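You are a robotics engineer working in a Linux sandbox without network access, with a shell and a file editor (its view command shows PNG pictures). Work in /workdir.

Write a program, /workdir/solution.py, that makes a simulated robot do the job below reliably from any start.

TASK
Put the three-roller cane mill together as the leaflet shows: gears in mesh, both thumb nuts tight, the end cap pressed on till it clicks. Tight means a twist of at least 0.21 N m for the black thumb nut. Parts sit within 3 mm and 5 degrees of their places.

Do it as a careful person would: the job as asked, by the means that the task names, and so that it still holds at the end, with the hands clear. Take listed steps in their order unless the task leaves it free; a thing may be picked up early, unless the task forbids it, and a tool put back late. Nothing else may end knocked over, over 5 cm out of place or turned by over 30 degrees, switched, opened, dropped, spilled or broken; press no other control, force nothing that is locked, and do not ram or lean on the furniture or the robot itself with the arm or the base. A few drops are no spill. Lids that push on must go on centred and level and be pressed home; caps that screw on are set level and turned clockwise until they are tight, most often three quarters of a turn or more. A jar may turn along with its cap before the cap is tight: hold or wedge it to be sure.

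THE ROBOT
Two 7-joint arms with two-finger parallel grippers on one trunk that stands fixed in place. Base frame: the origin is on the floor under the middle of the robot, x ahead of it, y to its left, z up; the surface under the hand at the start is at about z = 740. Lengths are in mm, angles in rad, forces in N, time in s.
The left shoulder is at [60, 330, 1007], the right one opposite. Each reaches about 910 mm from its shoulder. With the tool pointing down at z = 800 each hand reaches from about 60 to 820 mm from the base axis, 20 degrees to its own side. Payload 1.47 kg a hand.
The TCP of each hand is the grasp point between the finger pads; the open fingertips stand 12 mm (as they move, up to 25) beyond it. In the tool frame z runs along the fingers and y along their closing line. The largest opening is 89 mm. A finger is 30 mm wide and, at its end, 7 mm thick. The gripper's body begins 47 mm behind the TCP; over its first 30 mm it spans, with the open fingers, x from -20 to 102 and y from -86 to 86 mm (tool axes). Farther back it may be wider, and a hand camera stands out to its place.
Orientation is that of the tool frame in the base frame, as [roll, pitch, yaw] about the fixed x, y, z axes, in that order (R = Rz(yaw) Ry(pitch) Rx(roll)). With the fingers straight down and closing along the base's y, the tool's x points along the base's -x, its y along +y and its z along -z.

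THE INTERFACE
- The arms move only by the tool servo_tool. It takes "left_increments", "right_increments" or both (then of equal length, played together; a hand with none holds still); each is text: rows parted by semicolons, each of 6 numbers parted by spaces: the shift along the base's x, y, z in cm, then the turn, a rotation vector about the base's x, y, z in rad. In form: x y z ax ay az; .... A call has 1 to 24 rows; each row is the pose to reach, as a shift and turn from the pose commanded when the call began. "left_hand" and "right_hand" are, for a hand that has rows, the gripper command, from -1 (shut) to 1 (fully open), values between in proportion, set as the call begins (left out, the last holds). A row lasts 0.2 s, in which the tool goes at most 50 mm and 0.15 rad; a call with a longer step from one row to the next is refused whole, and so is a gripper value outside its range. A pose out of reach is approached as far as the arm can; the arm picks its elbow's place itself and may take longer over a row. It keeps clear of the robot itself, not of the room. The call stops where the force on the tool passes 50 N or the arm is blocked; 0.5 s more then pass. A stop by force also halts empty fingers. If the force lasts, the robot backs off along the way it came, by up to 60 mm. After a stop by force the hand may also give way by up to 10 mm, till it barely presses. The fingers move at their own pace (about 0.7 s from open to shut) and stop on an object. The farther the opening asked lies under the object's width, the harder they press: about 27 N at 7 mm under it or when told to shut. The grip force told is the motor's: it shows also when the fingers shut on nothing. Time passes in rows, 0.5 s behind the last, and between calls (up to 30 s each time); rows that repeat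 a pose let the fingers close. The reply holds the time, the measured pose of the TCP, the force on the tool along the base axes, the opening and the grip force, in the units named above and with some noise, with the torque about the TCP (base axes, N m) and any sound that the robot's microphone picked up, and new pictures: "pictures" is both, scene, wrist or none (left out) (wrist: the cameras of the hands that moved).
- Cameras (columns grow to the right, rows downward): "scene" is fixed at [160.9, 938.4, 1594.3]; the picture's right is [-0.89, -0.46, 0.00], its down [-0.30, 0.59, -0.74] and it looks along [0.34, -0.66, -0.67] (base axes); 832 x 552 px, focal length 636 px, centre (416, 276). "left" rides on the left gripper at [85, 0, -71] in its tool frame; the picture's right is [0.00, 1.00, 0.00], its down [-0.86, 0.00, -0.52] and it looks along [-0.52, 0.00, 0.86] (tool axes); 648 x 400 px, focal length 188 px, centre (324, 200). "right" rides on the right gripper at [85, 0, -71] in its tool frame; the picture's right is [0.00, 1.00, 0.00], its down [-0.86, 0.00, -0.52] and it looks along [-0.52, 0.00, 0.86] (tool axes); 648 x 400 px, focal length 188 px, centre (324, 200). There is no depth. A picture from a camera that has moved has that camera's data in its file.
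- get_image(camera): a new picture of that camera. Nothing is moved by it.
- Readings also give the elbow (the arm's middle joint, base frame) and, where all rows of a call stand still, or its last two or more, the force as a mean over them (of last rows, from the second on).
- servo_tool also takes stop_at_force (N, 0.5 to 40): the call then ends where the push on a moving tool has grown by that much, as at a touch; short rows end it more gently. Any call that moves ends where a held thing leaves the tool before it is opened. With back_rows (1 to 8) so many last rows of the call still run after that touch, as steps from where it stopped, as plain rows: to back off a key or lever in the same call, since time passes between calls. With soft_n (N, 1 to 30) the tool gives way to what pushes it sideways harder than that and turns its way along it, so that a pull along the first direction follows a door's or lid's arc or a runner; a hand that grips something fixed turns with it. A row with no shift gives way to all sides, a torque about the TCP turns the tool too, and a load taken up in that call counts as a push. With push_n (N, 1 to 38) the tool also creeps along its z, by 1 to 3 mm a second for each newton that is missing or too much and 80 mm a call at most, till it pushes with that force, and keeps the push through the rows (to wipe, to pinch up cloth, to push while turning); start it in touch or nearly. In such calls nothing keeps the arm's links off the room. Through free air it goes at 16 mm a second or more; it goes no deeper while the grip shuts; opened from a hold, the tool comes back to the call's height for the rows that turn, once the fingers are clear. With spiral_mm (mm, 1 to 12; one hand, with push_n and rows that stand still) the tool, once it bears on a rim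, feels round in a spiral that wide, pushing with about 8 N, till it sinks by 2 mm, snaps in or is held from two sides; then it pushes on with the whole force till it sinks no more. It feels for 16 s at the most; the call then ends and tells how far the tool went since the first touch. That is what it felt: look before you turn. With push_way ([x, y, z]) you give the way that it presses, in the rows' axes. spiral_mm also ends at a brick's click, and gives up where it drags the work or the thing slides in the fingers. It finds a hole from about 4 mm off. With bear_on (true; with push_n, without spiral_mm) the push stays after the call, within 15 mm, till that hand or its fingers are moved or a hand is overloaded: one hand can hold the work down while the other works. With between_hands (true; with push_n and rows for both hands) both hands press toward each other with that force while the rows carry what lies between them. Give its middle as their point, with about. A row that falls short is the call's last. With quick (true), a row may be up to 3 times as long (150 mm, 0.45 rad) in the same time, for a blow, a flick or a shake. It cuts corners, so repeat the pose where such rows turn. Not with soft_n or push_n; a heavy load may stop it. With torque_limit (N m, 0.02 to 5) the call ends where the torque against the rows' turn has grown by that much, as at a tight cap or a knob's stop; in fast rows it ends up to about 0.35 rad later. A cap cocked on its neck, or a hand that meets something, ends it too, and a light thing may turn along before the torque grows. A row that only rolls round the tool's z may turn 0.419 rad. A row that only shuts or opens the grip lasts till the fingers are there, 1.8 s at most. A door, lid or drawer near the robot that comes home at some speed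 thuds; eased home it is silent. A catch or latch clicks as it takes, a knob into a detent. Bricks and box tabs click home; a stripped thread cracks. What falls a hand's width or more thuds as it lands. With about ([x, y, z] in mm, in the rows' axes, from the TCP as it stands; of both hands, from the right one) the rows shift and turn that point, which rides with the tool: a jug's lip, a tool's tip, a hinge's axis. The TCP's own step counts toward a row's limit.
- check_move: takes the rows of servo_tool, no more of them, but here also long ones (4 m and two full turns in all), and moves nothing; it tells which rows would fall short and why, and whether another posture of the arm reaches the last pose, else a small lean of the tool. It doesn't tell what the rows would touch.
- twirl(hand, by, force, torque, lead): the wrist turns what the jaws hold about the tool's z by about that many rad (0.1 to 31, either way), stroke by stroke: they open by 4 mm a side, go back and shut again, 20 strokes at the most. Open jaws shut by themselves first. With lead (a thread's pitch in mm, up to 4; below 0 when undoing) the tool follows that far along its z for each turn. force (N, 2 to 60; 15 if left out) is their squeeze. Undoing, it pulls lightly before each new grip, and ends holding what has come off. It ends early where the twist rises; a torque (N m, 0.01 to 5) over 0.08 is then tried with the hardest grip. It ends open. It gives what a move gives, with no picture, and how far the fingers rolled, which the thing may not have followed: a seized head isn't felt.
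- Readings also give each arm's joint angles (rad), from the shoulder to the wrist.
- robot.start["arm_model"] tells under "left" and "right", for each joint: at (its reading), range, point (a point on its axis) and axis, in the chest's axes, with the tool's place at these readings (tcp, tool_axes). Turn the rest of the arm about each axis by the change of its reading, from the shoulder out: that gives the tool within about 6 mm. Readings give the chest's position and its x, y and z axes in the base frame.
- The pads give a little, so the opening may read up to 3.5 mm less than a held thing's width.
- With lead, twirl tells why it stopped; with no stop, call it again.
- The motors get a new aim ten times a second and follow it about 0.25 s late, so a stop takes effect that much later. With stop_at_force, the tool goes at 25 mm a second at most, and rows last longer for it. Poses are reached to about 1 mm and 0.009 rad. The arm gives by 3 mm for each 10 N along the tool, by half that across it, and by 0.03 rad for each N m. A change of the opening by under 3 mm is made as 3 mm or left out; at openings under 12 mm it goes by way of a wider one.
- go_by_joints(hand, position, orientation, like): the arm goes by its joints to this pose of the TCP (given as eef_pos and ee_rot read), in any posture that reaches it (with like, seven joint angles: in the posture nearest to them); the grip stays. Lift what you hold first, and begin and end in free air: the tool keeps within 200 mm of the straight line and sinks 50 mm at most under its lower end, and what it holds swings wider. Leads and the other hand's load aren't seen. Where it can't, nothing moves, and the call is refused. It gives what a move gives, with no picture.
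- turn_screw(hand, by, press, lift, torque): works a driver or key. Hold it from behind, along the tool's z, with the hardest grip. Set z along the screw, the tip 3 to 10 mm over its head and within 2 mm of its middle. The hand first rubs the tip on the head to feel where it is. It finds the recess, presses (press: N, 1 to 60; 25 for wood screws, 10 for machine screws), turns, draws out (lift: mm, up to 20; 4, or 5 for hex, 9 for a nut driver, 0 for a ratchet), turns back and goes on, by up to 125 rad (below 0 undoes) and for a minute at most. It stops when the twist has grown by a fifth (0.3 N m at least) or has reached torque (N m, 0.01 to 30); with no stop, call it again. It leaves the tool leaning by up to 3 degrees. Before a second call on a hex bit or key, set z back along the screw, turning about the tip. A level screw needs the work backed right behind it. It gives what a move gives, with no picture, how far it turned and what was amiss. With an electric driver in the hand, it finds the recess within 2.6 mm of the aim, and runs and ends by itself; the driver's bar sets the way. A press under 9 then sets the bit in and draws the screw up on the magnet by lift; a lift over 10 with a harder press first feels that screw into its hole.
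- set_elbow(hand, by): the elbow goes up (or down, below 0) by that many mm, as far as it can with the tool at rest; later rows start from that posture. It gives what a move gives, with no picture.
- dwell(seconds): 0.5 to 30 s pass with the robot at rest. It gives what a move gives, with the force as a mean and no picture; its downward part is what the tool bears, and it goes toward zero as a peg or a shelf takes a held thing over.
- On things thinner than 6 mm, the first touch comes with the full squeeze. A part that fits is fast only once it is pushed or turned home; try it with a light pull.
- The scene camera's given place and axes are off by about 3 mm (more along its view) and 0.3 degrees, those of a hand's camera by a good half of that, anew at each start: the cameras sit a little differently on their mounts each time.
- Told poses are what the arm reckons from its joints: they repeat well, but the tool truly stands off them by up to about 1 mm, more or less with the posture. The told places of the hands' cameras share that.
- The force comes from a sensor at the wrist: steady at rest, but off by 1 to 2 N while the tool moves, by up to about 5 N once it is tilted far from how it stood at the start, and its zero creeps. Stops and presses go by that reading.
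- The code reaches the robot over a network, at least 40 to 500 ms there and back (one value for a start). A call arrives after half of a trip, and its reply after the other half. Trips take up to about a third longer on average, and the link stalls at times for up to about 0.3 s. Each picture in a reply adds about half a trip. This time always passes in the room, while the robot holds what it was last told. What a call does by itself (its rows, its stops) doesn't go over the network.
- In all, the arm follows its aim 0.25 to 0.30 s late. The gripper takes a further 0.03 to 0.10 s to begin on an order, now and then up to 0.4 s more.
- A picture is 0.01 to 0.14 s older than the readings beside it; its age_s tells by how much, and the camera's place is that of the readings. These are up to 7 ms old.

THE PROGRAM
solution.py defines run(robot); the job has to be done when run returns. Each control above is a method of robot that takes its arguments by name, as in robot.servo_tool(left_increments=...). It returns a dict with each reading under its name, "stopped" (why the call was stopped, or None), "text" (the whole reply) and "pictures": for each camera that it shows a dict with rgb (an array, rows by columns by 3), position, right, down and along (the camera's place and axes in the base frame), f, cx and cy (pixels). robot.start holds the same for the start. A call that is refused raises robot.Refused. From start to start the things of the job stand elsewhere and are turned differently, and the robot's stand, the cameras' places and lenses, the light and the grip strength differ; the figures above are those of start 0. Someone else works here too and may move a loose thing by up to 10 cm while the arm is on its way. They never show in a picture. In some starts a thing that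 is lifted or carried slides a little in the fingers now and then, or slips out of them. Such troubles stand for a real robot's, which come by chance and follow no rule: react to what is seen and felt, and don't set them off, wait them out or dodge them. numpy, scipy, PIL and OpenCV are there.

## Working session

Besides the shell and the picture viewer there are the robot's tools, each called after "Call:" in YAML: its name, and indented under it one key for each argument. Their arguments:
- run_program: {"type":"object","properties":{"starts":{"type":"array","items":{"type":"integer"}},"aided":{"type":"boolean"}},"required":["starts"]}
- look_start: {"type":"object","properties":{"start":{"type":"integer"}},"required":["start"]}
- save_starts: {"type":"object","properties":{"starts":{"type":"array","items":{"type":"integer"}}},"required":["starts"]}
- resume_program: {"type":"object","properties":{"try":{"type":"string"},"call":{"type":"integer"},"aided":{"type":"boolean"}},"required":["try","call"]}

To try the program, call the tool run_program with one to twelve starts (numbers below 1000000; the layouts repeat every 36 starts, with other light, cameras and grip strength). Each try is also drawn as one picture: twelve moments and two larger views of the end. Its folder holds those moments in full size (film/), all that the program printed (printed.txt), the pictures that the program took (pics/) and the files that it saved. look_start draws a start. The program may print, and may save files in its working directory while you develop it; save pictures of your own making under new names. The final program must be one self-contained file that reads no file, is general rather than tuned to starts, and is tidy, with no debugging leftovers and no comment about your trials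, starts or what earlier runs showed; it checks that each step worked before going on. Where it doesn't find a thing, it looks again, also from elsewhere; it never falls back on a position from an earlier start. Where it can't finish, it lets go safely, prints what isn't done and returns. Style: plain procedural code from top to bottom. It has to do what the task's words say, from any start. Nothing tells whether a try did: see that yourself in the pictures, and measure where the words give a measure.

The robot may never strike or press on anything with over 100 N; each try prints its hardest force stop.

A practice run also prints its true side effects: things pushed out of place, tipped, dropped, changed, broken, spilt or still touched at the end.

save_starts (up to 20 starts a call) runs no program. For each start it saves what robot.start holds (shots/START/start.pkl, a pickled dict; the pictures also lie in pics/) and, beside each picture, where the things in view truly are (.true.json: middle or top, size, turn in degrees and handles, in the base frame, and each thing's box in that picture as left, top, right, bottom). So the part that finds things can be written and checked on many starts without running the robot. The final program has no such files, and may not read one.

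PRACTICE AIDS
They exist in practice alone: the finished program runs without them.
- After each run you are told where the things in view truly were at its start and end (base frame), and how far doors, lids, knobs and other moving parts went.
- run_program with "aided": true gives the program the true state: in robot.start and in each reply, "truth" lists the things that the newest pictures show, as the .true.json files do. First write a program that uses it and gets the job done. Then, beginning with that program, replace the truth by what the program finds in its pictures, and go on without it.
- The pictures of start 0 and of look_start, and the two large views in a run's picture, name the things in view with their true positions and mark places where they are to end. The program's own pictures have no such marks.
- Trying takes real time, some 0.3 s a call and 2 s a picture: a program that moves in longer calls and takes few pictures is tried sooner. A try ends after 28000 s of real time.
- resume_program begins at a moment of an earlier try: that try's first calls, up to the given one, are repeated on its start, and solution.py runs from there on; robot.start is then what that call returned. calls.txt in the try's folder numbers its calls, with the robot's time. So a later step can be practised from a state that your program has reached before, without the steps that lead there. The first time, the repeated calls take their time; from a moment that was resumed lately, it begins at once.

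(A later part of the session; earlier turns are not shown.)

```bash
cd /workdir; cat src/5*.py src/6*.py
```

```text
# ---------------------------------------------------------------- moving the arms

def learn_arm(hand, start):
    model, chest = start['arm_model'][hand], np.array(start['chest position'])
    axes = np.array(model['axis'], float)
    ARMS[hand] = dict(at=np.array(model['at']), limits=np.array(model['range']), points=model['point'] + chest,
                      axes=axes / norm(axes, axis=1, keepdims=True), held=None,
                      tool=frame(model['tcp'] + chest, np.array(model['tool_axes']).T))
    ARMS[hand]['shoulder'] = ARMS[hand]['points'][0]


def forward(hand, joints):
    """The tool's poses for rows of joint angles, and the joints' places and axes."""
    arm, places, axes = ARMS[hand], [], []
    poses = np.tile(np.eye(4), (len(joints), 1, 1))
    for point, axis, angles in zip(arm['points'], arm['axes'], (joints - arm['at']).T):
        places.append(poses[:, :3, :3] @ point + poses[:, :3, 3])
        axes.append(poses[:, :3, :3] @ axis)
        step = np.tile(np.eye(4), (len(joints), 1, 1))
        step[:, :3, :3] = Rotation.from_rotvec(np.outer(angles, axis)).as_matrix()
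        step[:, :3, 3] = point - step[:, :3, :3] @ point
        poses = poses @ step
    return poses @ arm['tool'], np.stack(places, 1), np.stack(axes, 1)


def wrists(poses):
    return poses[..., :3, 3] - 247 * poses[..., :3, 2]


def solve_joints(hand, poses):
    """Joint angles for tool poses, with the elbow straight above the arm, and which of the poses they reach."""
    arm, poses = ARMS[hand], np.array(poses)
    way = wrists(poses) - arm['shoulder']
    joints = np.tile([0, 0.3, 0, 1.5, 0, 1.2, 0], (len(poses), 1))
    joints[:, 0] = np.arctan2(way[:, 1], way[:, 0]) * arm['axes'][0, 2]
    now, _, axes = forward(hand, joints)
    twist = now[:, :3, :3].transpose(0, 2, 1) @ poses[:, :3, :3]
    joints[:, 6] = np.arctan2(twist[:, 1, 0] - twist[:, 0, 1], twist[:, 0, 0] + twist[:, 1, 1]) * (axes[0, 6] @ now[0, :3, 2])
    for _ in range(16):
        now, places, axes = forward(hand, joints)
        error = np.c_[(poses - now)[:, :3, 3] / 300, np.cross(now[:, :3, :3], poses[:, :3, :3], axis=1).sum(2) / 2]
        moves = np.concatenate([np.cross(axes, now[:, None, :3, 3] - places) / 300, axes], 2)
        moves[:, 2] = 0
        change = (moves @ np.linalg.solve(moves.transpose(0, 2, 1) @ moves + 2e-3 * np.eye(6), error[..., None]))[..., 0]
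        joints += change / np.maximum(1, np.abs(change).max(1, keepdims=True) / 0.4)
        joints[:, :6] = np.clip(joints[:, :6], arm['limits'][:6, 0] + 0.04, arm['limits'][:6, 1] - 0.04)
    joints[:, 6] = wrap(joints[:, 6])
    apart = norm((wrists(poses) - ARMS[other_hand(hand)]['shoulder'])[:, :2], axis=1) > 260
    return joints, (np.abs(error).max(1) < 3e-3) & apart & (way[:, 0] > 0)


def spare_reach(hand, poses):
    """How much farther from the shoulder the wrist could be."""
    way, along = wrists(poses) - ARMS[hand]['shoulder'], poses[..., :3, 2]
    ahead = (way * along).sum(-1)
    return 642 - np.hypot(np.sqrt((way * way).sum(-1) - ahead ** 2) - 76, ahead)


def raised(hand, pose, height):
    """The pose at another height, drawn toward the shoulder as far as the arm's reach demands."""
    pose = shifted(pose, UP * (height - pose[2, 3]))
    inward = (ARMS[hand]['shoulder'] - pose[:3, 3]) * [1, 1, 0]
    for _ in range(100):
        if spare_reach(hand, pose) > 0:
            break
        pose = shifted(pose, 3 * inward / norm(inward))
    return pose


def grown(heights, margin):
    size = 2 * round(margin * 2 / PLAN_STEP) + 1
    return cv2.dilate(heights, cv2.getStructuringElement(cv2.MORPH_ELLIPSE, (size, size)))


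def wary_heights():
    """Heights to keep above in free air, which allow for loose parts having been moved."""
    fixed = [thing for thing in THINGS if thing['kind'] in ('bed', 'leaflet') or 'seat' in thing]
    return np.maximum(grown(height_map(), 20), cv2.dilate(height_map(*fixed), np.ones((141, 141))))


def clearance(points, poses, heights):
    """For each pose, how high the points that ride with it stay over a height map."""
    result = []
    for k in range(0, len(poses), 100):
        some = np.array(poses[k:k + 100])
        moved = points @ some[:, :3, :3].transpose(0, 2, 1) + some[:, None, :3, 3]
        result.append((moved[..., 2] - TABLE - heights[cells_of(moved)]).min(1))
    return np.concatenate(result)


def act(control, **arguments):
    NOW['reading'] = getattr(NOW['robot'], control)(**arguments)
    NOW['calls'] = NOW.get('calls', 0) + 1  #DEV
    return NOW['reading']


def tool(hand):
    return tool_pose(NOW['reading'], hand)


def gap(hand):
    return NOW['reading'][hand + '_opening']


def holding(hand):
    held = ARMS[hand]['held']
    return held is not None and abs(gap(hand) - held['width']) < 4


def laden_cloud(hand):
    """Points all over a hand and what it holds."""
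    held = ARMS[hand]['held']
    return np.vstack([hand_cloud(gap(hand))] + ([apply(held['grip'], SHAPES[held['kind']]['cloud'][::3])] if held else []))


def follow(hand, poses, step=45.0, opening=None, **options):
    """Leads the tool through poses, step mm a row at the most. Returns why it was stopped, or None."""
    path = [tool(hand)]
    for pose in poses:
        last = path[-1]
        shift, turn = (pose - last)[:3, 3], rot_vector(pose[:3, :3] @ last[:3, :3].T)
        count = int(max(norm(shift) / step, norm(turn) / 0.125)) + 1
        path += [frame(last[:3, 3] + shift * k / count, rot(turn * k / count) @ last[:3, :3]) for k in range(1, count + 1)]
    if opening is not None:
        options[hand + '_hand'] = float(np.clip(2 * opening / FULL_OPENING - 1, -1, 1))
    for k in range(0, len(path) - 1, 24):
        rows = [np.r_[(pose - path[k])[:3, 3] / 10, rot_vector(pose[:3, :3] @ path[k][:3, :3].T)] for pose in path[k + 1:k + 25]]
        options[hand + '_increments'] = '; '.join(' '.join('%.4f' % value for value in row) for row in rows)
        stopped = act('servo_tool', **options)['stopped']
        if stopped:
            break
    note('  follow', hand, len(path) - 1, tool(hand), 'err', (tool(hand) - path[-1])[:3, 3], 'F', NOW['reading'][hand + '_force'], 'op', gap(hand), NOW['reading'][hand + '_gripper_force'], 'q', np.round(NOW['reading'][hand + '_joint angles'], 1), stopped or '', extra_text())  #DEV
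    if ARMS[hand]['held'] and not holding(hand):
        raise RuntimeError('the %s slipped out of the fingers' % ARMS[hand]['held']['kind'])
    return stopped


def ways_along(poses):
    """How far it is to each pose from the first; a turn counts as a way too."""
    moves = np.diff(poses, axis=0)
    return np.r_[0, np.cumsum(np.maximum(norm(moves[:, :3, 3], axis=1), 130 * norm(moves[:, :3, :3], axis=(1, 2))))]


def lifted(hand, poses, points, heights):
    """A path raised till the points that ride with it clear the heights."""
    ways = ways_along(poses * [[1], [1], [0], [1]])
    for _ in range(3):
        levels = poses[:, 2, 3] + np.maximum(0, 15 - clearance(points, poses, heights))
        levels = (levels - 1.5 * np.abs(ways - ways[:, None])).max(1)
        poses = np.array([raised(hand, pose, level) for pose, level in zip(poses, levels)])
    return poses


def low_paths(hand, even, points):
    """Paths for carrying a part, first those from which it would fall least far and onto the bare table."""
    held, heights, paths = ARMS[hand]['held'], grown(height_map(), 18), []
    aside, phase = np.cross(UP, (even[-1] - even[0])[:3, 3]), np.linspace(0, np.pi, len(even))
    for bow, sway in shift_grid(steps(0.45, 0.15), steps(0.15, 0.15))[:, :2]:
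        path = even.copy()
        path[:, :3, 3] += np.outer(bow * np.sin(phase) + sway * np.sin(2 * phase), aside)
        path[1:-1, 2, 3] = TABLE
        path = lifted(hand, path, points, heights)
        part = (path @ held['grip']) @ np.r_[SHAPES[held['kind']]['middle'], 1]
        risk = 40 + part[:, 2] - TABLE + 100 * (heights[cells_of(part)] > 0) + 10 * np.maximum(0, 20 - NOW['table'][cells_of(part)])
        paths.append((risk[1:] @ np.diff(ways_along(path * [[1], [1], [0], [1]])), path))
    return [path for _, path in sorted(paths, key=lambda p: p[0])]


def travel(hand, goal, opening=None):
    """Goes over everything to a pose in free air: with a part low and slowly, else high and fast."""
    start, points, held = tool(hand), laden_cloud(hand), ARMS[hand]['held']
    if opening is not None:
        points = np.vstack([points, hand_cloud(opening)])
    ends, roll = solve_joints(hand, [start, goal])[0], NOW['reading'][hand + '_joint angles'][6]
    ends[0, 6] = roll + wrap(ends[0, 6] - roll)
    count = int(ways_along(forward(hand, np.linspace(*ends, 41))[0])[-1] / (16 if held else 30)) + 2
    even = np.array([start, *forward(hand, np.linspace(*ends, count + 1))[0][1:-1], goal])
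    for path in low_paths(hand, even, points) if held else [lifted(hand, even, points, wary_heights())]:
        if not held or solve_joints(hand, path[1:-1])[1].all():
            break
    else:
        path = lifted(hand, even, points, wary_heights())
    up, down = ([raised(hand, pose, z) for z in np.linspace(pose[2, 3], top[2, 3], int((top - pose)[2, 3] / 45) + 2)[1:]]
                for pose, top in ((start, path[0]), (goal, path[-1])))
    note('travel', hand, 'heights', np.round(path[::3, 2, 3] - TABLE).astype(int).tolist())  #DEV
    if follow(hand, [*up, *path, *down[::-1], goal], 22 if held else 45, opening):
        raise RuntimeError('the %s arm was stopped on its way' % hand)
    if not arrived(hand, goal):
        raise RuntimeError('the %s arm fell short' % hand)


def arrived(hand, goal):
    miss = inv(goal) @ tool(hand)
    return norm(miss[:3, 3]) < 5 and norm(rot_vector(miss[:3, :3])) < 0.04


def look(hand):
    reply = NOW['robot'].get_image(camera=hand)
    view = hand_view(hand, reply['pictures'][hand], NOW['reading'])
    NOW['calls'], NOW['truth'] = NOW.get('calls', 0) + 1, reply.get('truth')  #DEV
    view['name'] = '%03d_%s' % (NOW['calls'], hand)  #DEV
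    dev_view(view, hand)  #DEV
    return view


def outward(hand, place):
    way = place - ARMS[hand]['shoulder']
    return np.arctan2(way[1], way[0])


def park(hand):
    """Takes a hand out of the way, and unwinds its shoulder if that has twisted."""
    place = ARMS[hand]['shoulder'] + [400, 190 * np.sign(ARMS[hand]['shoulder'][1]), 60]
    pose = frame(place, hand_turn(outward(hand, place)))
    if not arrived(hand, pose):
        travel(hand, pose)
    if twisted(hand):
        act('go_by_joints', hand=hand, position=place.tolist(), like=solve_joints(hand, [pose])[0][0].tolist(),
            orientation=Rotation.from_matrix(pose[:3, :3]).as_euler('xyz').tolist())
        note('UNWOUND', hand, tool(hand), np.round(NOW['reading'][hand + '_joint angles'], 1), NOW['reading']['stopped'])  #DEV


def twisted(hand):
    return abs(NOW['reading'][hand + '_joint angles'][2]) > 1.0


def make_way(hand):
    """Gets both arms ready for this one to work."""
    park(other_hand(hand))
    if twisted(hand):
        park(hand)


def other_hand(hand):
    return HANDS[hand == 'left']


# ---------------------------------------------------------------- choosing how to hold and where to put

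def make_hold(width, point, tilt, across, depth, yaw=0.0, cost=4.0, seats=False):
    """A way to hold a part by a width: its point lies across from the pads' middle, and depth behind their tips.

    grip is the part's pose in the tool frame. seats tells whether the part can be fitted so.
    """
    turn = hand_turn(yaw, tilt)
    return dict(grip=inv(frame(point - turn @ [across, 0, finger_reach(width) - depth], turn)),
                width=width, cost=cost, seats=seats)


def top_hold(width, floor, tilt=0.0, yaw=0.0, x=0.0, cost=0.0, seats=True):
    """A hold from above at x, with the fingertips down to floor."""
    across = max(-8, -16 * tilt)
    height = floor + 5 * np.cos(tilt) + (11 + across) * np.sin(tilt) + 4
    return make_hold(width, np.array([x, 0, height]), tilt, across, 8, yaw, cost + 4 * tilt, seats)


def side_holds(width, z, rows, x=0.0, yaw=0.0):
    """Holds across a round part's axis, for one that lies or is upside down; each row gives tilt, across and depth."""
    return [make_hold(width, np.array([x, 0, z]), *row, yaw, 4 + k / 4) for k, row in enumerate(rows)]


TILTS = (0.0, 0.25, 0.5, 0.7)
ROLLER_HOLDS = [top_hold(16, 79, tilt) for tilt in TILTS] + side_holds(
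    45.4, 52, [(-0.8, 0, 14.5), (1.05, 0, 14.5), (1.57, 0, 14.5), (2.0, 0, 14.5), (2.34, 0, 14.5), (-1.15, 0, 14.5)])
HOLDS = {
    'dark roller': ROLLER_HOLDS,
    'pale roller': ROLLER_HOLDS,
    'pillar': [top_hold(24, 52, tilt) for tilt in TILTS]
    + side_holds(24, 52, [(-0.8, -7, 8), (1.05, 6, 7.5), (1.57, 0, 9), (2.1, -6, 7.5), (2.34, -7, 8)]),
    'plate': [top_hold(40, 2, tilt, 0, x, abs(x) / 20, not tilt) for tilt in TILTS for x in (0, -30, 30)],
    'bush': [top_hold(32, 13.5)] + [top_hold(32, 8, tilt, seats=False) for tilt in TILTS[1:]]
    + side_holds(32, 17.5, [(1.57, 0, 10), (1.21, 0, 9), (2.1, -4, 9), (-1.0, -4, 9)])
    + side_holds(22, 5, [(-1.99, -9, 4.5), (np.pi, 0, 6), (-2.6, -8, 5)]),
    'nut': [top_hold(32, 4, tilt, seats=not tilt) for tilt in TILTS]
    + side_holds(31.4, 9.5, [(1.57, -5, 8), (2.1, -5, 8), (-1.0, -5, 8)])
    + side_holds(31.4, 7.5, [(-1.99, -9, 4.5), (np.pi, 0, 5.5), (-2.6, -9, 4.5)]),
    'gear': [top_hold(54.8, 1.5, tilt, k * np.pi / 6, seats=not tilt) for tilt in TILTS for k in range(3)],
    'crank': [top_hold(16, 5, tilt, np.pi, 31, seats=not tilt) for tilt in TILTS]
    + [top_hold(16, 6, tilt, yaw, 45, 2, False) for tilt in TILTS for yaw in (0, np.pi)]
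    + [hold for yaw in (np.pi / 2, -np.pi / 2)
       for hold in side_holds(24, 44, [(1.05, 6, 7.5), (1.57, 0, 9), (2.1, -6, 7.5), (-1.0, -6, 7.5)], 118, yaw)],
    'cap': [top_hold(22, 3, tilt, seats=not tilt) for tilt in TILTS]
    + side_holds(22, 7, [(1.57, -6, 7), (2.1, -7, 6), (-1.0, -7, 6), (-1.99, -9, 4.5), (np.pi, 0, 7), (-2.6, -9, 4.5)]),
}
# How each part may be turned when it is put down. A squat one that is let go at a lean falls onto its foot.
LANDINGS = {kind: [(0, 0, 0)] for kind in HOLDS}
LANDINGS.update({kind: [(0, sign * pitch, 0) for pitch in pitches for sign in (1, -1)[:1 + (0 < pitch < 3)]] for kind, pitches in (
    ('dark roller', (0, np.pi / 2)), ('pale roller', (0, np.pi / 2)), ('pillar', (0, np.pi / 2)),
    ('bush', (0, 0.42, np.pi / 2, 1.21, np.pi)), ('nut', (0, 0.6, np.pi / 2, np.pi)), ('cap', (0, 0.6, np.pi / 2, 1.77, np.pi)))})
LANDINGS['crank'] = [rot_vector(rest[:3, :3]) for rest in SHAPES['crank']['rests'][1:]]
SPARE_OPENING = 14
REGRIP = 8.0       # the cost of putting a part down and taking it anew
FIRST_TURN = 1.5   # how far a nut is turned onto its thread before it is first let go


def alike(pose, period, ends=(np.eye(4),)):
    """A part's pose, and those turned about its axis, or end for end, that are as good."""
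    return [pose @ end @ frame(turn=UP * a) for end in ends for a in np.arange(0, 2 * np.pi - 0.01, period or np.pi / 12)]


def poses_of(thing):
    return alike(thing['pose'], SHAPES[thing['kind']]['period'], SHAPES[thing['kind']]['ends'])


def room_maps(heights):
    return [grown(heights, margin) for margin in (1.5, 4.5, 9, 15)]


def rate(hand, poses, points, rooms, lift):
    """The cost of each tool pose, from its room among the heights and the arm's ease; inf if it can't be."""
    poses, costs = np.array(poses), np.full(len(poses), np.inf)
    above = poses.copy()
    above[:, 2, 3] += lift
    fit = np.flatnonzero((spare_reach(hand, poses) > 0) & (spare_reach(hand, above) > 0)
                         & (poses[:, 2, 2] < -0.35) & (np.abs(poses[:, 2, 1]) < 0.3))
    if len(fit):
        fit = fit[clearance(points, poses[fit], rooms[0]) > -0.5]
    if len(fit):
        joints, reached = solve_joints(hand, poses[fit])
        roll, now = joints[:, 6], NOW['reading'][hand + '_joint angles'][6]
        room = sum(clearance(points, poses[fit], heights) > -0.5 for heights in rooms[1:])
        costs[fit] = (np.array([9, 3, 1, 0])[room] + 0.2 * np.abs(roll - now) + np.maximum(0, np.abs(roll) - 2)
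                      + 0.7 * np.abs(joints[:, 4]) + 3 * np.maximum(0, joints[:, 3] - 2.7) + 20 * np.abs(poses[fit, 2, 1])
                      + np.maximum(0, 1 - spare_reach(hand, above[fit]) / 12))
        costs[fit[~reached | (np.abs(roll) > 2.75)]] = np.inf
    return costs


def costs_of(hand, hold, poses, rooms, lift=50, points=np.zeros((0, 3))):
    """The cost of each of a part's poses for a hand with that hold."""
    if 'cloud' not in hold:
        hold['cloud'] = hand_cloud(hold['width'] + SPARE_OPENING)
    return rate(hand, np.array(poses) @ inv(hold['grip']), np.vstack([hold['cloud'], points]), rooms, lift)


def cheapest(costs, poses):
    return costs.min(), poses[costs.argmin()]


def best_pick(hand, hold, thing, rooms):
    return cheapest(costs_of(hand, hold, poses_of(thing), rooms), poses_of(thing))


def seats_for(kind, x):
    """The poses in which a part is in its place on the bed."""
    yaw = np.pi / 12 if kind == 'gear' and x else 0.0
    return alike(the_bed()['pose'] @ upright(x, 0, SEAT_HEIGHTS[kind], yaw), SHAPES[kind]['period'])


def roller_under(seat):
    return min((thing for thing in THINGS if thing['kind'] in SQUARES), key=lambda t: norm((t['pose'] - seat)[:2, 3]))


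def on_square(seat):
    """The pose above a seat in which a gear or the crank has just slipped onto its roller's square."""
    roller = roller_under(seat)
    top = apply(roller['pose'], SQUARES[roller['kind']]['lines'][0][0])[2]
    return upright(*seat[:2, 3], top - 9, yaw_of(seat) + wrap(yaw_of(roller['pose']) - yaw_of(seat), np.pi / 2))


def best_seat(hand, hold, kind, x, heights):
    if not hold['seats']:
        return np.inf, None
    seats, heights = seats_for(kind, x), heights.copy()
    heights[cells_of(apply(seats[0], cloud([cylinder(hold['width'] / 2, 0, 0)], 1.0)))] = 0
    rooms = room_maps(heights)
    costs = costs_of(hand, hold, seats, rooms, mate_height(seats[0]) + 15 - seats[0][2, 3])
    if kind in ('gear', 'nut'):
        turned_seats = [on_square(seat) if kind == 'gear' else seat @ frame(turn=-UP * FIRST_TURN) for seat in seats]
        costs = np.maximum(costs, costs_of(hand, hold, turned_seats, rooms, 25))
    return cheapest(costs, seats)


def mate_height(seat):
    """The height of what stands on the bed at a seat."""
    return TABLE + grown(height_map(*loose()), 9)[cells_of(seat[:3, 3])]


def builder():
    """The hand nearest to the mill."""
    return min(HANDS, key=lambda hand: norm(ARMS[hand]['shoulder'] - the_bed()['pose'][:3, 3]))


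def landings(hold, kind):
    """The poses about the origin in which a part so held can be put down, the most upright first."""
    shape, result = SHAPES[kind], []
    for turn in LANDINGS[kind]:
        pose = resting(shape['cloud'], turn)
        pose = shifted(pose, -apply(pose, shape['middle']) * [1, 1, 0])
        at = pose @ inv(hold['grip'])
        if at[2, 2] < -0.35 and abs(at[2, 1]) < 0.1 and apply(at, hand_cloud(hold['width'] + SPARE_OPENING))[:, 2].min() > 0:
            result.append(pose)
    return sorted(result, key=lean_of)


def onward_costs(kind, poses, rooms):
    """The cost of taking a part again at each of like poses, in a hold that gets it a stage further."""
    left = quarter_turns(poses[0])
    holds = [hold for hold in HOLDS[kind] if any(quarter_turns(pose) < left for pose in landings(hold, kind))] or HOLDS[kind][:1]
    costs = np.full(len(poses), np.inf)
    for hold in holds:
        for spin in (0, np.pi)[:1 + (SHAPES[kind]['period'] < 4)]:
            costs = np.minimum(costs, costs_of(builder(), hold, np.array(poses) @ frame(turn=UP * spin), rooms))
    return costs


def clear_spots(hand, radius, heights):
    """Places on the table, apart from each other, that have room and are handy for this hand and the builder."""
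    room, inside = depth_in(heights == 0)[::2, ::2], NOW['table'][::2, ::2]
    near, far = (norm((PLAN - ARMS[h]['shoulder'])[..., :2], axis=2) for h in (builder(), hand))
    worth = (np.minimum(room, 90) - np.maximum(0, near - 600) - np.maximum(0, 400 - near) - np.maximum(0, far - 600) / 4
             - norm(PLAN - tool(hand)[:3, 3], axis=2) / 20)
    worth[(inside < min(radius, 70) + 20) | (near > 660) | (room < 40)] = -np.inf
    spots = []
    while len(spots) < 14 and worth.max() > -np.inf:
        spots.append(PLAN[np.unravel_index(worth.argmax(), worth.shape)])
        worth[norm(PLAN - spots[-1], axis=2) < 55] = -np.inf
    return spots


def best_spot(hand, hold, kind, heights, limit=np.inf):
    """Where and how a hand best puts a part down, to be taken again: the cost from there on, and the pose."""
    shape, rooms, best = SHAPES[kind], room_maps(heights), (limit, None)
    spots = clear_spots(hand, shape['radius'], heights)
    for landing in landings(hold, kind):
        least = REGRIP * (1 + 2 * quarter_turns(landing)) + (0 < quarter_turns(landing) * abs(lean_of(landing) - np.pi / 2) < 1)
        points = apply(hold['grip'], shape['cloud'][::3] + 2 * landing[2, :3])
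        for spot in spots:
            if best[0] < least + 3:
                break
            poses = [pose @ landing for pose in alike(frame(spot), 0)]
            costs = least + costs_of(hand, hold, poses, rooms, 50, points)
            if costs.min() < best[0] and (quarter_turns(landing) or shape['period'] > 2):
                costs += onward_costs(kind, poses, rooms)
            best = min(best, cheapest(costs, poses), key=lambda b: b[0])
    return best if best[1] is not None else (np.inf, None)


def choose_hold(thing, x, hands=HANDS, limit=np.inf):
    """The hand and hold that best get a thing to its seat, or else to a spot on the way: cost, hand, hold."""
    best, heights = (limit, None, None), height_map(thing)
    rooms = room_maps(heights)
    for hold in sorted(HOLDS[thing['kind']], key=lambda h: h['cost']):
        for hand in hands:
            cost = hold['cost'] + (hand != builder()) + hold.get(hand + ' failed', 0)
            if cost < best[0]:
                cost += best_pick(hand, hold, thing, rooms)[0]
            if cost < best[0]:
                onward = best_seat(hand, hold, thing['kind'], x, heights)[0]
                if REGRIP < min(onward, best[0] - cost):
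                    onward = min(onward, best_spot(hand, hold, thing['kind'], heights, best[0] - cost)[0])
                best = min(best, (cost + onward, hand, hold), key=lambda b: b[0])
    return best


def free_slides(thing):
    """The shifts, shortest first, by which a thing can slide over the table and meet nothing."""
    points = apply(thing['pose'], SHAPES[thing['kind']]['cloud'][::3])
    taken, middle, slides = grown(height_map(thing), 4) > 0, points.mean(0), []
    for by in (length * heading(a) for length in (15, 30, 45, 65, 90) for a in np.arange(0, 6.2, np.pi / 8)):
        met = [taken[cells_of(points + by * k)].sum() for k in np.linspace(0, 1, 7)]
        if max(met) == met[0] and not met[-1] and NOW['table'][cells_of(middle + by)] >= min(20, NOW['table'][cells_of(middle)]):
            slides.append(by)
    return slides


def best_press(thing, by):
    """How shut fingertips best bear on the middle of a thing all through a slide: cost, hand and pose."""
    shape, rooms = SHAPES[thing['kind']], room_maps(height_map())
    points, middle = apply(thing['pose'], shape['cloud']), marks_of(shape, thing['pose'])[0][1].mean(0)
    middle[2] = points[norm((points - middle)[:, :2], axis=1) < 18, 2].max() + 2
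    poses = [frame(middle + UP * 15 * np.sin(tilt), hand_turn(yaw, tilt)) @ frame(-UP * finger_reach(0))
             for tilt in TILTS[:3] for yaw in np.arange(0, 6.2, np.pi / 12)]
    leans, presses = 8 * np.array([np.pi - lean_of(pose) for pose in poses]), []
    for hand in HANDS:
        ends = rate(hand, [shifted(pose, by) for pose in poses], hand_cloud(0), room_maps(height_map(thing)), 30)
        cost, pose = cheapest(np.maximum(rate(hand, poses, hand_cloud(0), rooms, 30), ends) + leans, poses)
        presses.append((cost, hand, pose))
    return min(presses, key=lambda press: press[0])
```

```bash
cd /workdir; cat src/7*.py src/8*.py
```

```text
# ---------------------------------------------------------------- keeping track of things

# Where the hands look at the table from: first high up, then lower and from other sides.
LOOKOUTS = [
    [('right', 570, -130, 1060, 0), ('left', 540, 110, 1060, 0), ('left', 600, 400, 1060, 0), ('left', 520, 650, 1060, 0)],
    [('right', 380, -200, 980, 0), ('right', 650, -300, 980, 0), ('right', 640, -40, 980, 0.6), ('left', 360, 60, 980, -0.7),
     ('left', 640, 200, 980, -0.6), ('left', 360, 330, 980, 0), ('left', 690, 450, 980, 0.2), ('left', 370, 640, 980, 0.7),
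     ('left', 600, 700, 980, 0.5)],
]


def survey(lookouts, views=()):
    """Looks over the whole table, and finds what has moved or isn't known."""
    views = list(views)
    for hand, x, y, z, yaw in lookouts:
        make_way(hand)
        poses = [raised(hand, frame((x, y, z), hand_turn(yaw, 0.25)), z + up) for up in range(0, 150, 20)]
        travel(hand, first_free(hand, poses, FULL_OPENING), FULL_OPENING)
        views.append(look(hand))
    for thing in THINGS[:]:
        shape, others = SHAPES[thing['kind']], bodies(thing)
        chosen = best_views(shape, thing['pose'], views, others, 3)
        if thing['kind'] == 'bed':
            fit_mill(chosen)
        elif 'seat' not in thing and chosen:
            thing['pose'] = settle(shape, thing['pose'], chosen, others)
            note('resurvey', thing['kind'], likeness(shape, thing['pose'], chosen, others))  #DEV
            if likeness(shape, thing['pose'], chosen, others) < 0.7 * LEAST_LIKENESS[thing['kind']]:
                forget(thing)
    for kind in SHAPES:
        if lacking(kind):
            find(kind, views)


def review(view):
    """Finds those loose things again that a close view shows to have gone from their places."""
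    gone = []
    for thing in loose():
        if norm((thing['pose'][:3, 3] - view['eye'])[:2]) < 230 and thing['kind'] != 'leaflet':
            match = colour_match(SHAPES[thing['kind']], thing['pose'], [view], bodies(thing))
            if match is not None and match < 0.3: note('review', thing['kind'], match, thing['pose'])  #DEV
            if match is not None and match < 0.1:
                gone.append(thing)
    for thing in gone:
        forget(thing)
        find(thing['kind'], [view])
        if lacking(thing['kind']):
            THINGS.append(thing)


def mill_shape():
    """The bed with the parts that are fitted to it, as one shape; those that turn only hide things."""
    solids, lines = list(SHAPES['bed']['solids']), list(SHAPES['bed']['lines'])
    for thing in fitted():
        shape, firm = SHAPES[thing['kind']], thing['kind'] not in ('gear', 'crank')
        solids += [dict(solid, mid=apply(thing['seat'], solid['mid']), edged=solid['edged'] and firm) for solid in shape['solids']]
        lines += [apply(thing['seat'], line) for line in shape['lines'] if firm]
    return dict(SHAPES['bed'], solids=solids, lines=lines, radius=200)


def move_mill(pose):
    the_bed()['pose'] = pose
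    for thing in fitted():
        thing['pose'] = pose @ thing['seat']


def fit_mill(views):
    """Measures where the mill stands; it is sought farther afield only if it isn't plainly where it was."""
    shape, others = mill_shape(), [(SHAPES[thing['kind']], thing['pose']) for thing in loose()]
    before, best = the_bed()['pose'], (0.25, None)
    for reach, step, swing in ((4.5, 1.5, 0.016), (18, 2, 0.1), (108, 4, 0.25)):
        pose, _ = search(shape, shifted(before, UP * (TABLE - before[2, 3])), views[-2:],
                         shift_grid(steps(reach, step), steps(reach, step)), np.outer(steps(swing, step / 110), UP),
                         others, spacing=1.5 * step)
        pose, share = refine(shape, pose, views, [3, 3, 0.3, 0, 0, 0.02], others)
        best = max(best, (edge_scores(shape, pose, views, [pose], others)[0], pose), key=lambda b: b[0])
        note('mill', pose, 'moved', (pose - before)[:3, 3], 'share', share, 'edges', edge_scores(shape, pose, views, [pose], others)[0])  #DEV
        [dev_draw('mill', view, [(shape, pose)]) for view in views[-1:]]  #DEV
        if best[0] > 0.36:
            break
    if best[1] is None:
        raise RuntimeError('the mill does not look as it should')
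    move_mill(best[1])


def fit_square(roller, views):
    """Measures how a fitted roller's square is turned. Returns how far it stands off its place."""
    shape, others = SQUARES[roller['kind']], bodies(roller)
    views = [view for view in views if seen(view, apply(roller['pose'], ring(4, shape['top'])), others).all()]
    if not views:
        return np.zeros(3)
    pose, _ = search(shape, roller['pose'], views, shift_grid(steps(2, 0.5), steps(2, 0.5)),
                     np.outer(steps(np.pi / 4, 0.05), UP), others, spacing=1.5)
    pose, share = refine(shape, pose, views, [0.5, 0.5, 0.2, 0, 0, 0.05], others, reaches=(1, 1))
    note('square', roller['kind'], roller['seat'][0, 3], np.degrees(wrap(yaw_of(pose), np.pi / 2)), (pose - roller['pose'])[:3, 3], share, edge_scores(shape, pose, views, [pose], others))  #DEV
    dev_draw('square %d' % roller['seat'][0, 3], views[-1], [(shape, pose)], 4, 10)  #DEV
    roller['seat'] = upright(*roller['seat'][:3, 3], yaw_of(pose) - yaw_of(the_bed()['pose']))
    roller['pose'] = the_bed()['pose'] @ roller['seat']
    return (pose - roller['pose'])[:3, 3] * [1, 1, 0]


def fit_held(hand, view):
    """Measures how a part sits in the fingers: sideways when it is freshly gripped, later how far it has slid down."""
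    held, view = ARMS[hand]['held'], dict(view, hand=view['hand'][:1])
    fresh = 'gripped' not in held
    shape, before, others = SHAPES[held['kind']], view['tool'] @ held.get('gripped', held['grip']), bodies()
    axes = rot(UP * np.arctan2(-view['tool'][0, 1], view['tool'][1, 1]))
    swings = not fresh and (shape['radius'] > 45 or shape['top'] > 50)
    shifts = shift_grid(steps(4, 0.5), [0], axes=axes) if fresh else shift_grid([0], [0], np.arange(-10, 1.1, 0.5))
    pose, _ = search(shape, before, [view], shifts, np.outer(steps(0.08 * swings, 0.01), axes[:, 1]), others,
                     apply(view['tool'], UP * 14))
    spread = [2, 0.4, 0.1] if fresh else [0.6 if swings else 0.15, 0.3, 3]
    spread += [0.004, 0.03 if swings else 0.004, 0.05 * (0 < shape['period'] != np.pi)]
    pose, share = refine(shape, pose, [view], spread, others, axes, before if fresh else None, (1.5, 1.5, 1, 1))
    note('held', 'fresh' * fresh, held['kind'], 'change', (apply(pose, apply(inv(inv(view['tool']) @ before), UP * 14)) - apply(view['tool'], UP * 14)) @ axes, np.degrees(rot_vector(pose[:3, :3] @ before[:3, :3].T) @ axes), 'share', share, 'edges', edge_scores(shape, pose, [view], [pose], others)[0])  #DEV
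    dev_draw('held', view, [(shape, pose)])  #DEV
    held['grip'] = inv(view['tool']) @ pose
    held.setdefault('gripped', held['grip'])


def fit_seated(thing, view):
    """How far above its seat a fitted part is seen to be."""
    shape, others = SHAPES[thing['kind']], bodies(thing)
    pose, _ = search(shape, thing['pose'], [view], shift_grid([0], [0], np.arange(-2, 16, 0.5)), others=others)
    pose, share = refine(shape, pose, [view], [0.2, 0.2, 2, 0, 0, 0.03 * (shape['period'] > 0)], others, reaches=(1.5, 1, 1))
    note('SEATED', thing['kind'], (pose - thing['pose'])[:3, 3], np.degrees(wrap(yaw_of(pose) - yaw_of(thing['pose']))), 'share', share, 'edges', edge_scores(shape, pose, [view], [pose], others), 'colour', colour_match(shape, pose, [view], others))  #DEV
    dev_draw('seated', view, [(shape, pose)])  #DEV
    return (pose - thing['pose'])[2, 3]


def first_free(hand, poses, opening=None):
    """The first of the poses that a hand can take up in free air."""
    points = np.vstack([laden_cloud(hand), hand_cloud(opening or gap(hand))])
    heights = grown(height_map(), 18) if ARMS[hand]['held'] else wary_heights()
    joints, reached = solve_joints(hand, poses)
    fit = (clearance(points, poses, heights) > 15) & reached & (np.abs(joints[:, 6]) < 2.9)
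    if not fit.any():
        raise RuntimeError('the %s hand gets no view' % hand)
    return poses[fit.argmax()]


def look_from_above(hand, target, height, turn=None, opening=None):
    """A picture with the camera over a target, about height above it, and if it can be with the hand so turned."""
    turns = [hand_turn(outward(hand, target) + aside) for aside in (0, 1.6, -1.6, 2.6)]
    poses = [frame(target + UP * height - turn @ ARMS[hand]['mount'][:3, 3], turn) for turn in [turn] * (turn is not None) + turns]
    poses = [raised(hand, pose, pose[2, 3] + up) for pose in poses for up in range(0, 300, 15)]
    travel(hand, first_free(hand, poses, opening), opening)
    return look(hand)


# ---------------------------------------------------------------- handling parts

def nearest(poses, pose):
    return max(poses, key=lambda one: np.trace(one[:3, :3].T @ pose[:3, :3]))


def locate(thing, views, reach, swing):
    """Fits a loose thing in close views; the last of them has to show it."""
    shape, others = SHAPES[thing['kind']], bodies(thing)
    pose = settle(shape, thing['pose'], views, others, reach, swing)
    if shape['squat']:
        pose = identify(shape, pose, views, others)
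    note('view', len(views), thing['kind'], pose, (pose - thing['pose'])[:3, 3], 'like', likeness(shape, pose, views[-1:], others), colour_match(shape, pose, views[-1:], others))  #DEV
    dev_draw('pick', views[-1], [(shape, pose)])  #DEV
    if likeness(shape, pose, views[-1:], others) < 0.6 * LEAST_LIKENESS[thing['kind']]:
        forget(thing)
        NOW['missed'].append(thing)
        raise RuntimeError('the %s is not where it was' % thing['kind'])
    thing['pose'] = pose


def pick(hand, hold, thing, x):
    """Looks closely at a thing and takes it up."""
    shape = SHAPES[thing['kind']]
    grasp = best_pick(hand, hold, thing, room_maps(height_map(thing)))[1] @ inv(hold['grip'])
    top = apply(thing['pose'], shape['cloud'])[:, 2].max()
    target = np.r_[grasp[:2, 3] if thing['kind'] == 'crank' else apply(thing['pose'], shape['middle'])[:2], top]
    turn = hand_turn(yaw_of(grasp), np.clip(np.arcsin(grasp[2, 0]), 0, 0.7))
    views = [look_from_above(hand, target, 140, turn, hold['width'] + SPARE_OPENING)]
    locate(thing, views, 9, 0.15)
    review(views[0])
    hold = choose_hold(thing, x, [hand])[2]
    if hold is None:
        raise RuntimeError('the %s hand finds no hold on the %s' % (hand, thing['kind']))
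    thing['pose'] = best_pick(hand, hold, thing, room_maps(height_map(thing)))[1]
    grasp, width = thing['pose'] @ inv(hold['grip']), hold['width']
    rise = min(50, top + 12 - apply(grasp, hand_cloud(width))[:, 2].min())
    hold[hand + ' failed'] = hold.get(hand + ' failed', 0) + 2
    move_in(hand, shifted(grasp, UP * rise), width + SPARE_OPENING)
    views.append(look(hand))
    locate(thing, views, 0, 0)
    thing['pose'] = nearest(poses_of(thing), grasp @ hold['grip'])
    if lean_of(inv(thing['pose']) @ grasp @ hold['grip']) > 0.25:
        raise RuntimeError('the %s lies otherwise than it seemed' % thing['kind'])
    grasp = thing['pose'] @ inv(hold['grip'])
    if follow(hand, [shifted(grasp, UP * rise), grasp], 4, stop_at_force=6):
        raise RuntimeError('the fingers met something beside the %s' % thing['kind'])
    follow(hand, [grasp] * 2, opening=width - 9)
    if abs(gap(hand) - width) > 4:
        follow(hand, [grasp] * 2, opening=width + SPARE_OPENING)
        raise RuntimeError('the fingers missed the %s' % thing['kind'])
    hold[hand + ' failed'] -= 2
    forget(thing)
    grip = inv(tool(hand)) @ thing['pose']
    grip[1, 3] = hold['grip'][1, 3]
    ARMS[hand]['held'] = dict(kind=thing['kind'], hold=hold, width=width, grip=grip)
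    fit_held(hand, look(hand))
    if follow(hand, [shifted(tool(hand), UP * 12)], 6):
        raise RuntimeError('the %s does not come up' % thing['kind'])


def move_in(hand, goal, opening=None):
    """Goes to a pose close to things: straight if that is clear, else over them."""
    points, start = laden_cloud(hand), tool(hand)
    shift, turn = (goal - start)[:3, 3], rot_vector(goal[:3, :3] @ start[:3, :3].T)
    if norm(turn) < 0.9 and norm(shift) < 250 and (opening is None or abs(opening - gap(hand)) < 4):
        for via in (frame(start[:3, 3] + shift * [1, 1, 0.5], goal[:3, :3]), frame(start[:3, 3] + shift * [1, 1, 0], goal[:3, :3])):
            path = [frame(start[:3, 3] + (via - start)[:3, 3] * k, rot(turn * k) @ start[:3, :3]) for k in np.linspace(0, 1, 12)]
            if clearance(points, path, grown(height_map(), 8)).min() > 5 and spare_reach(hand, via) > 0:
                if follow(hand, [via, via, goal, goal], 30) or not arrived(hand, goal):
                    raise RuntimeError('the %s arm was stopped on its way' % hand)
                return
    travel(hand, goal, opening)


def let_go(hand, **facts):
    """Opens the fingers and draws them up. Returns the thing that was held."""
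    held, ARMS[hand]['held'] = ARMS[hand]['held'], None
    THINGS.append(dict(kind=held['kind'], pose=tool(hand) @ held['grip'], **facts))
    follow(hand, [tool(hand)] * 2, opening=held['width'] + SPARE_OPENING)
    follow(hand, [raised(hand, tool(hand), tool(hand)[2, 3] + 50)], 20)
    return THINGS[-1]


def set_down(hand):
    """Puts the held part down on a clear spot of the table, and looks how it has come to rest."""
    held = ARMS[hand]['held']
    spot = best_spot(hand, held['hold'], held['kind'], height_map())[1]
    if spot is None:
        raise RuntimeError('there is no room to put the %s down' % held['kind'])
    note('SPOT', held['kind'], spot, spot @ inv(held['grip']))  #DEV
    travel(hand, shifted(spot @ inv(held['hold']['grip']), UP * 20))
    fit_held(hand, look(hand))
    carry_to(hand, shifted(spot, UP * 6))
    carry_to(hand, shifted(spot, -UP * 3), 1.0, stop_at_force=3)
    find_anew(hand, let_go(hand))


def find_anew(hand, thing):
    """Looks where a loose thing that was just let go has come to rest."""
    view = look_from_above(hand, apply(thing['pose'], SHAPES[thing['kind']]['middle']), 180, None, 60)
    forget(thing)
    find(thing['kind'], [view])
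    if lacking(thing['kind']):
        raise RuntimeError('the %s is not where it was left' % thing['kind'])


def slide(thing, by, force):
    """Slides a thing over the table under shut fingertips. Returns the hand that did it."""
    _, hand, pose = best_press(thing, by)
    make_way(hand)
    travel(hand, shifted(pose, UP * 25), 0)
    if not follow(hand, [shifted(pose, -UP * 10)], 3, stop_at_force=3):
        raise RuntimeError('the fingers missed the %s' % thing['kind'])
    follow(hand, [tool(hand)] * 10 + [shifted(tool(hand), by)], 8, push_n=force, push_way=[0, 0, -1])
    follow(hand, [raised(hand, tool(hand), tool(hand)[2, 3] + 30)], 10)
    thing['pose'] = shifted(thing['pose'], by)
    return hand


# ---------------------------------------------------------------- fitting parts

def carry_to(hand, pose, step=5.0, **options):
    """Moves the held part to a pose."""
    return follow(hand, [pose @ inv(ARMS[hand]['held']['grip'])], step, **options)


def aim(hand, kind, x):
    """Brings the held part over its seat, measuring both. Returns the seat."""
    held, keyed = ARMS[hand]['held'], kind in ('gear', 'crank')
    seat, views = best_seat(hand, held['hold'], kind, x, height_map())[1], []
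    mate = mate_height(seat)
    for height in (45, 15, 4):
        start = on_square(seat) if keyed else seat
        over = shifted(start, UP * (mate + height - start[2, 3]))
        if height == 45:
            turn = (start @ inv(held['grip']))[:3, :3]
            for aside in (70, -70) if kind == 'plate' else (0,):
                views.append(look_from_above(hand, np.r_[seat[:2, 3], mate] + aside * turn[:, 1], 100, turn))
        elif height == 15:
            move_in(hand, over @ inv(held['grip']))
            views.append(look(hand))
        else:
            carry_to(hand, over)
            return seat
        fit_held(hand, views[-1])
        fit_mill(views)
        seat = nearest(seats_for(kind, x), seat)
        if keyed or kind == 'cap':
            seat = shifted(seat, fit_square(roller_under(seat), views))


def miss(hand, pose):
    """How far the held part is from a pose."""
    return (tool(hand) @ ARMS[hand]['held']['grip'] - pose)[:3, 3]


def push(hand, force, rows=4, **options):
    follow(hand, [tool(hand)] * rows, push_n=force, push_way=[0, 0, -1], **options)


def feel_in(hand, goal, turns=(0, 0, 0)):
    """Lowers the held part to a pose. Where it sticks it is pushed, then feels round, then takes the next turn."""
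    for turn in turns:
        pose = goal @ frame(turn=UP * turn)
        if turn:
            carry_to(hand, shifted(pose, UP * (miss(hand, pose)[2] + 4)), stop_at_force=12)
        carry_to(hand, shifted(pose, -UP * 3), 2.0, stop_at_force=5)
        note('LOWER', ARMS[hand]['held']['kind'], miss(hand, pose))  #DEV
        for options in ({}, dict(spiral_mm=4)):
            stuck = miss(hand, pose)[2]
            if stuck > (4.5 if options else 2.5):
                push(hand, 9, **options)
                note('SPIRAL' if options else 'PUSH', miss(hand, pose))  #DEV
                if 3 < miss(hand, pose)[2] < stuck - 1.5:
                    pose = shifted(pose, miss(hand, pose) * [1, 1, 0])
                    carry_to(hand, shifted(pose, -UP * 3), 2.0, stop_at_force=5)
        if 4.5 < miss(hand, pose)[2] < 12:
            fit_held(hand, look(hand))
        if miss(hand, pose)[2] < 4.5:
            return shifted(pose, miss(hand, pose) * [1, 1, 0])
    raise RuntimeError('the %s does not go in' % ARMS[hand]['held']['kind'])


def key_on(hand, seat):
    """Slips a gear or the crank onto its square, turns it to where it belongs and lowers it.

    It is turned a little too far and back, which leaves the square in the middle of its play.
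    """
    start = on_square(seat)
    at = feel_in(hand, start, (0, 0.12, -0.12, 0.25, -0.25, 0.45, -0.45, 0.7))
    seat = shifted(seat, (at - start)[:3, 3])
    above = shifted(seat, UP * min(miss(hand, seat)[2] + 3, (start - seat)[2, 3]))
    beyond = np.clip(wrap(yaw_of(seat) - yaw_of(at)), -0.06, 0.06)
    for pose in (above @ frame(turn=UP * beyond), above):
        carry_to(hand, pose, torque_limit=0.5)
    feel_in(hand, seat, (0, 0.1, -0.1, 0.2, -0.2))


def holds_fast(hand):
    """Whether the held part withstands a light pull."""
    before = tool(hand)
    follow(hand, [shifted(before, UP * 12)], 1.0, stop_at_force=10)
    note('PULL', (tool(hand) - before)[:3, 3], NOW['reading'][hand + '_force'])  #DEV
    return (tool(hand) - before)[2, 3] < 3


def press_on(hand, seat):
    """Presses the cap onto its pin till it clicks."""
    for force in (16, 24, 32):
        carry_to(hand, seat, 1.5, stop_at_force=4)
        note('CAP touch', miss(hand, seat))  #DEV
        if miss(hand, seat)[2] > 4.5:
            push(hand, 9, spiral_mm=4)
            note('CAP spiral', miss(hand, seat))  #DEV
        clicked = 'heard' in NOW['reading']
        if miss(hand, seat)[2] < 4.5:
            seat = shifted(seat, miss(hand, seat) * [1, 1, 0])
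            push(hand, force, 10)
            note('CAP push', miss(hand, seat))  #DEV
            clicked = clicked or 'heard' in NOW['reading']
        push(hand, 4)
        if holds_fast(hand):
            return
    raise RuntimeError('the cap does not click on')


def screw_on(hand, seat):
    """Starts a thumb nut on its stud, which shows by a pull, and turns it tight."""
    axes = tool(hand)[:3, :3] * [[1], [1], [0]]
    for offset in ((0, 0), (-1.7, 0), (1.7, 0), (0, 1.7), (0, -1.7), (-3.4, 0), (3.4, 0)):
        aimed = shifted(seat, axes[:, :2] @ offset)
        carry_to(hand, shifted(aimed, UP * 12))
        carry_to(hand, aimed, 1.0, stop_at_force=4)
        start, axis = tool(hand), seat[:3, 3] + miss(hand, seat)
        note('NUT touch', miss(hand, seat))  #DEV
        follow(hand, [turned(start, -UP * a, axis) for a in np.linspace(0.1, FIRST_TURN, 15)], push_n=5, torque_limit=0.3)
        note('NUT turned', miss(hand, seat), NOW['reading'][hand + '_force'])  #DEV
        if holds_fast(hand):
            break
    else:
        raise RuntimeError('the nut does not take its thread')
    push(hand, 2)
    for _ in range(5):
        act('twirl', hand=hand, by=25, force=15, torque=0.3, lead=1.1)
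        note('TWIRL', tool(hand), miss(hand, seat), gap(hand), NOW['reading']['stopped'], extra_text())  #DEV
        if NOW['reading']['stopped']:
            break


FITTERS = {'nut': screw_on, 'gear': key_on, 'crank': key_on, 'cap': press_on}


def open_seats(step):
    """Those parts of a step of the leaflet that are not fitted yet."""
    return [(kind, x) for kind, x in step if not any(t['kind'] == kind and abs(t['seat'][0, 3] - x) < 9 for t in fitted())]


def fit_part(hand, kind, x):
    """Fits the held part to its seat, lets it go and looks at it."""
    seat = aim(hand, kind, x)
    FITTERS.get(kind, feel_in)(hand, seat)
    thing = let_go(hand, seat=inv(the_bed()['pose']) @ seat)
    if kind == 'gear':
        roller_under(seat)['seat'][:3, :3] = thing['seat'][:3, :3]
    move_mill(the_bed()['pose'])
    fit_seated(thing, look(hand))


def advance(step):
    """Takes the handiest of the parts that a step still needs, and fits it or puts it where that can be done."""
    wanted = dict(open_seats(step)[::-1])
    if 'gear' in wanted:
        seat = seats_for('gear', wanted['gear'])[0]
        make_way(builder())
        views = [look_from_above(builder(), seat[:3, 3], 130)]
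        fit_mill(views)
        fit_square(roller_under(seat), views)
    cost, hand, hold, thing = np.inf, None, None, None
    for one in sorted(loose(), key=lambda t: quarter_turns(t['pose'])):
        plan = choose_hold(one, wanted[one['kind']], limit=cost) if one['kind'] in wanted else (np.inf,)
        if plan[0] < cost:
            cost, hand, hold, thing = *plan, one
    if thing is None:
        raise RuntimeError('no %s is found that a hand can take' % ' or '.join(wanted))
    kind, x = thing['kind'], wanted[thing['kind']]
    note('STEP', kind, x, 'cost', cost, hand, hold['cost'], thing['pose'])  #DEV
    make_way(hand)
    pick(hand, hold, thing, x)
    if best_seat(hand, ARMS[hand]['held']['hold'], kind, x, height_map())[0] < np.inf:
        fit_part(hand, kind, x)
    else:
        set_down(hand)


def recover():
    """Gets the hands free and clear after a mishap."""
    for hand in HANDS:
        held = ARMS[hand]['held']
        if held and not holding(hand):
            ARMS[hand]['held'] = None
            follow(hand, [tool(hand)] * 2, opening=held['width'] + SPARE_OPENING)
        if tool(hand)[2, 3] < 980:
            stuck = follow(hand, [raised(hand, tool(hand), tool(hand)[2, 3] + 30)], 5, stop_at_force=12)
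            if stuck and holding(hand):
                let_go(hand)
        if holding(hand):
            make_way(hand)
            set_down(hand)


def assemble():
    """Works through the leaflet's steps, and gives up at one that keeps going wrong."""
    for step in STEPS:
        troubles, upset = 0, False
        upset = NOW.pop('upset', False)  #DEV
        for _ in range(24):
            if not open_seats(step) or troubles > 7:
                break
            NOW['upset'] = upset; dev_state(); del NOW['upset']  #DEV
            if len(fitted()) >= NOW.get('upto', 99): return  #DEV
            try:
                if upset:
                    recover()
                    survey(LOOKOUTS[(troubles - 1) % 2])
                    upset = False
                advance(step)
            except (RuntimeError, NOW['robot'].Refused) as trouble:
                note('TROUBLE', trouble)  #DEV
                print('Trying again:', trouble)
                troubles, upset = troubles + 1, True
        if open_seats(step):
            return
    dev_state()  #DEV
    for hand in HANDS:
        park(hand)


def run(robot):
    NOW.update(robot=robot, reading=robot.start, missed=[])
    for hand in HANDS:
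        learn_arm(hand, robot.start)
        calibrate(hand, robot.start)
    survey(LOOKOUTS[0], [hand_view(hand, robot.start['pictures'][hand], robot.start) for hand in HANDS])
    NOW['table'], bed = table_extent(), the_bed()
    bed['pose'] = nearest(alike(bed['pose'], np.pi), upright(0, 0, 0, -np.pi / 2))
    assemble()
```

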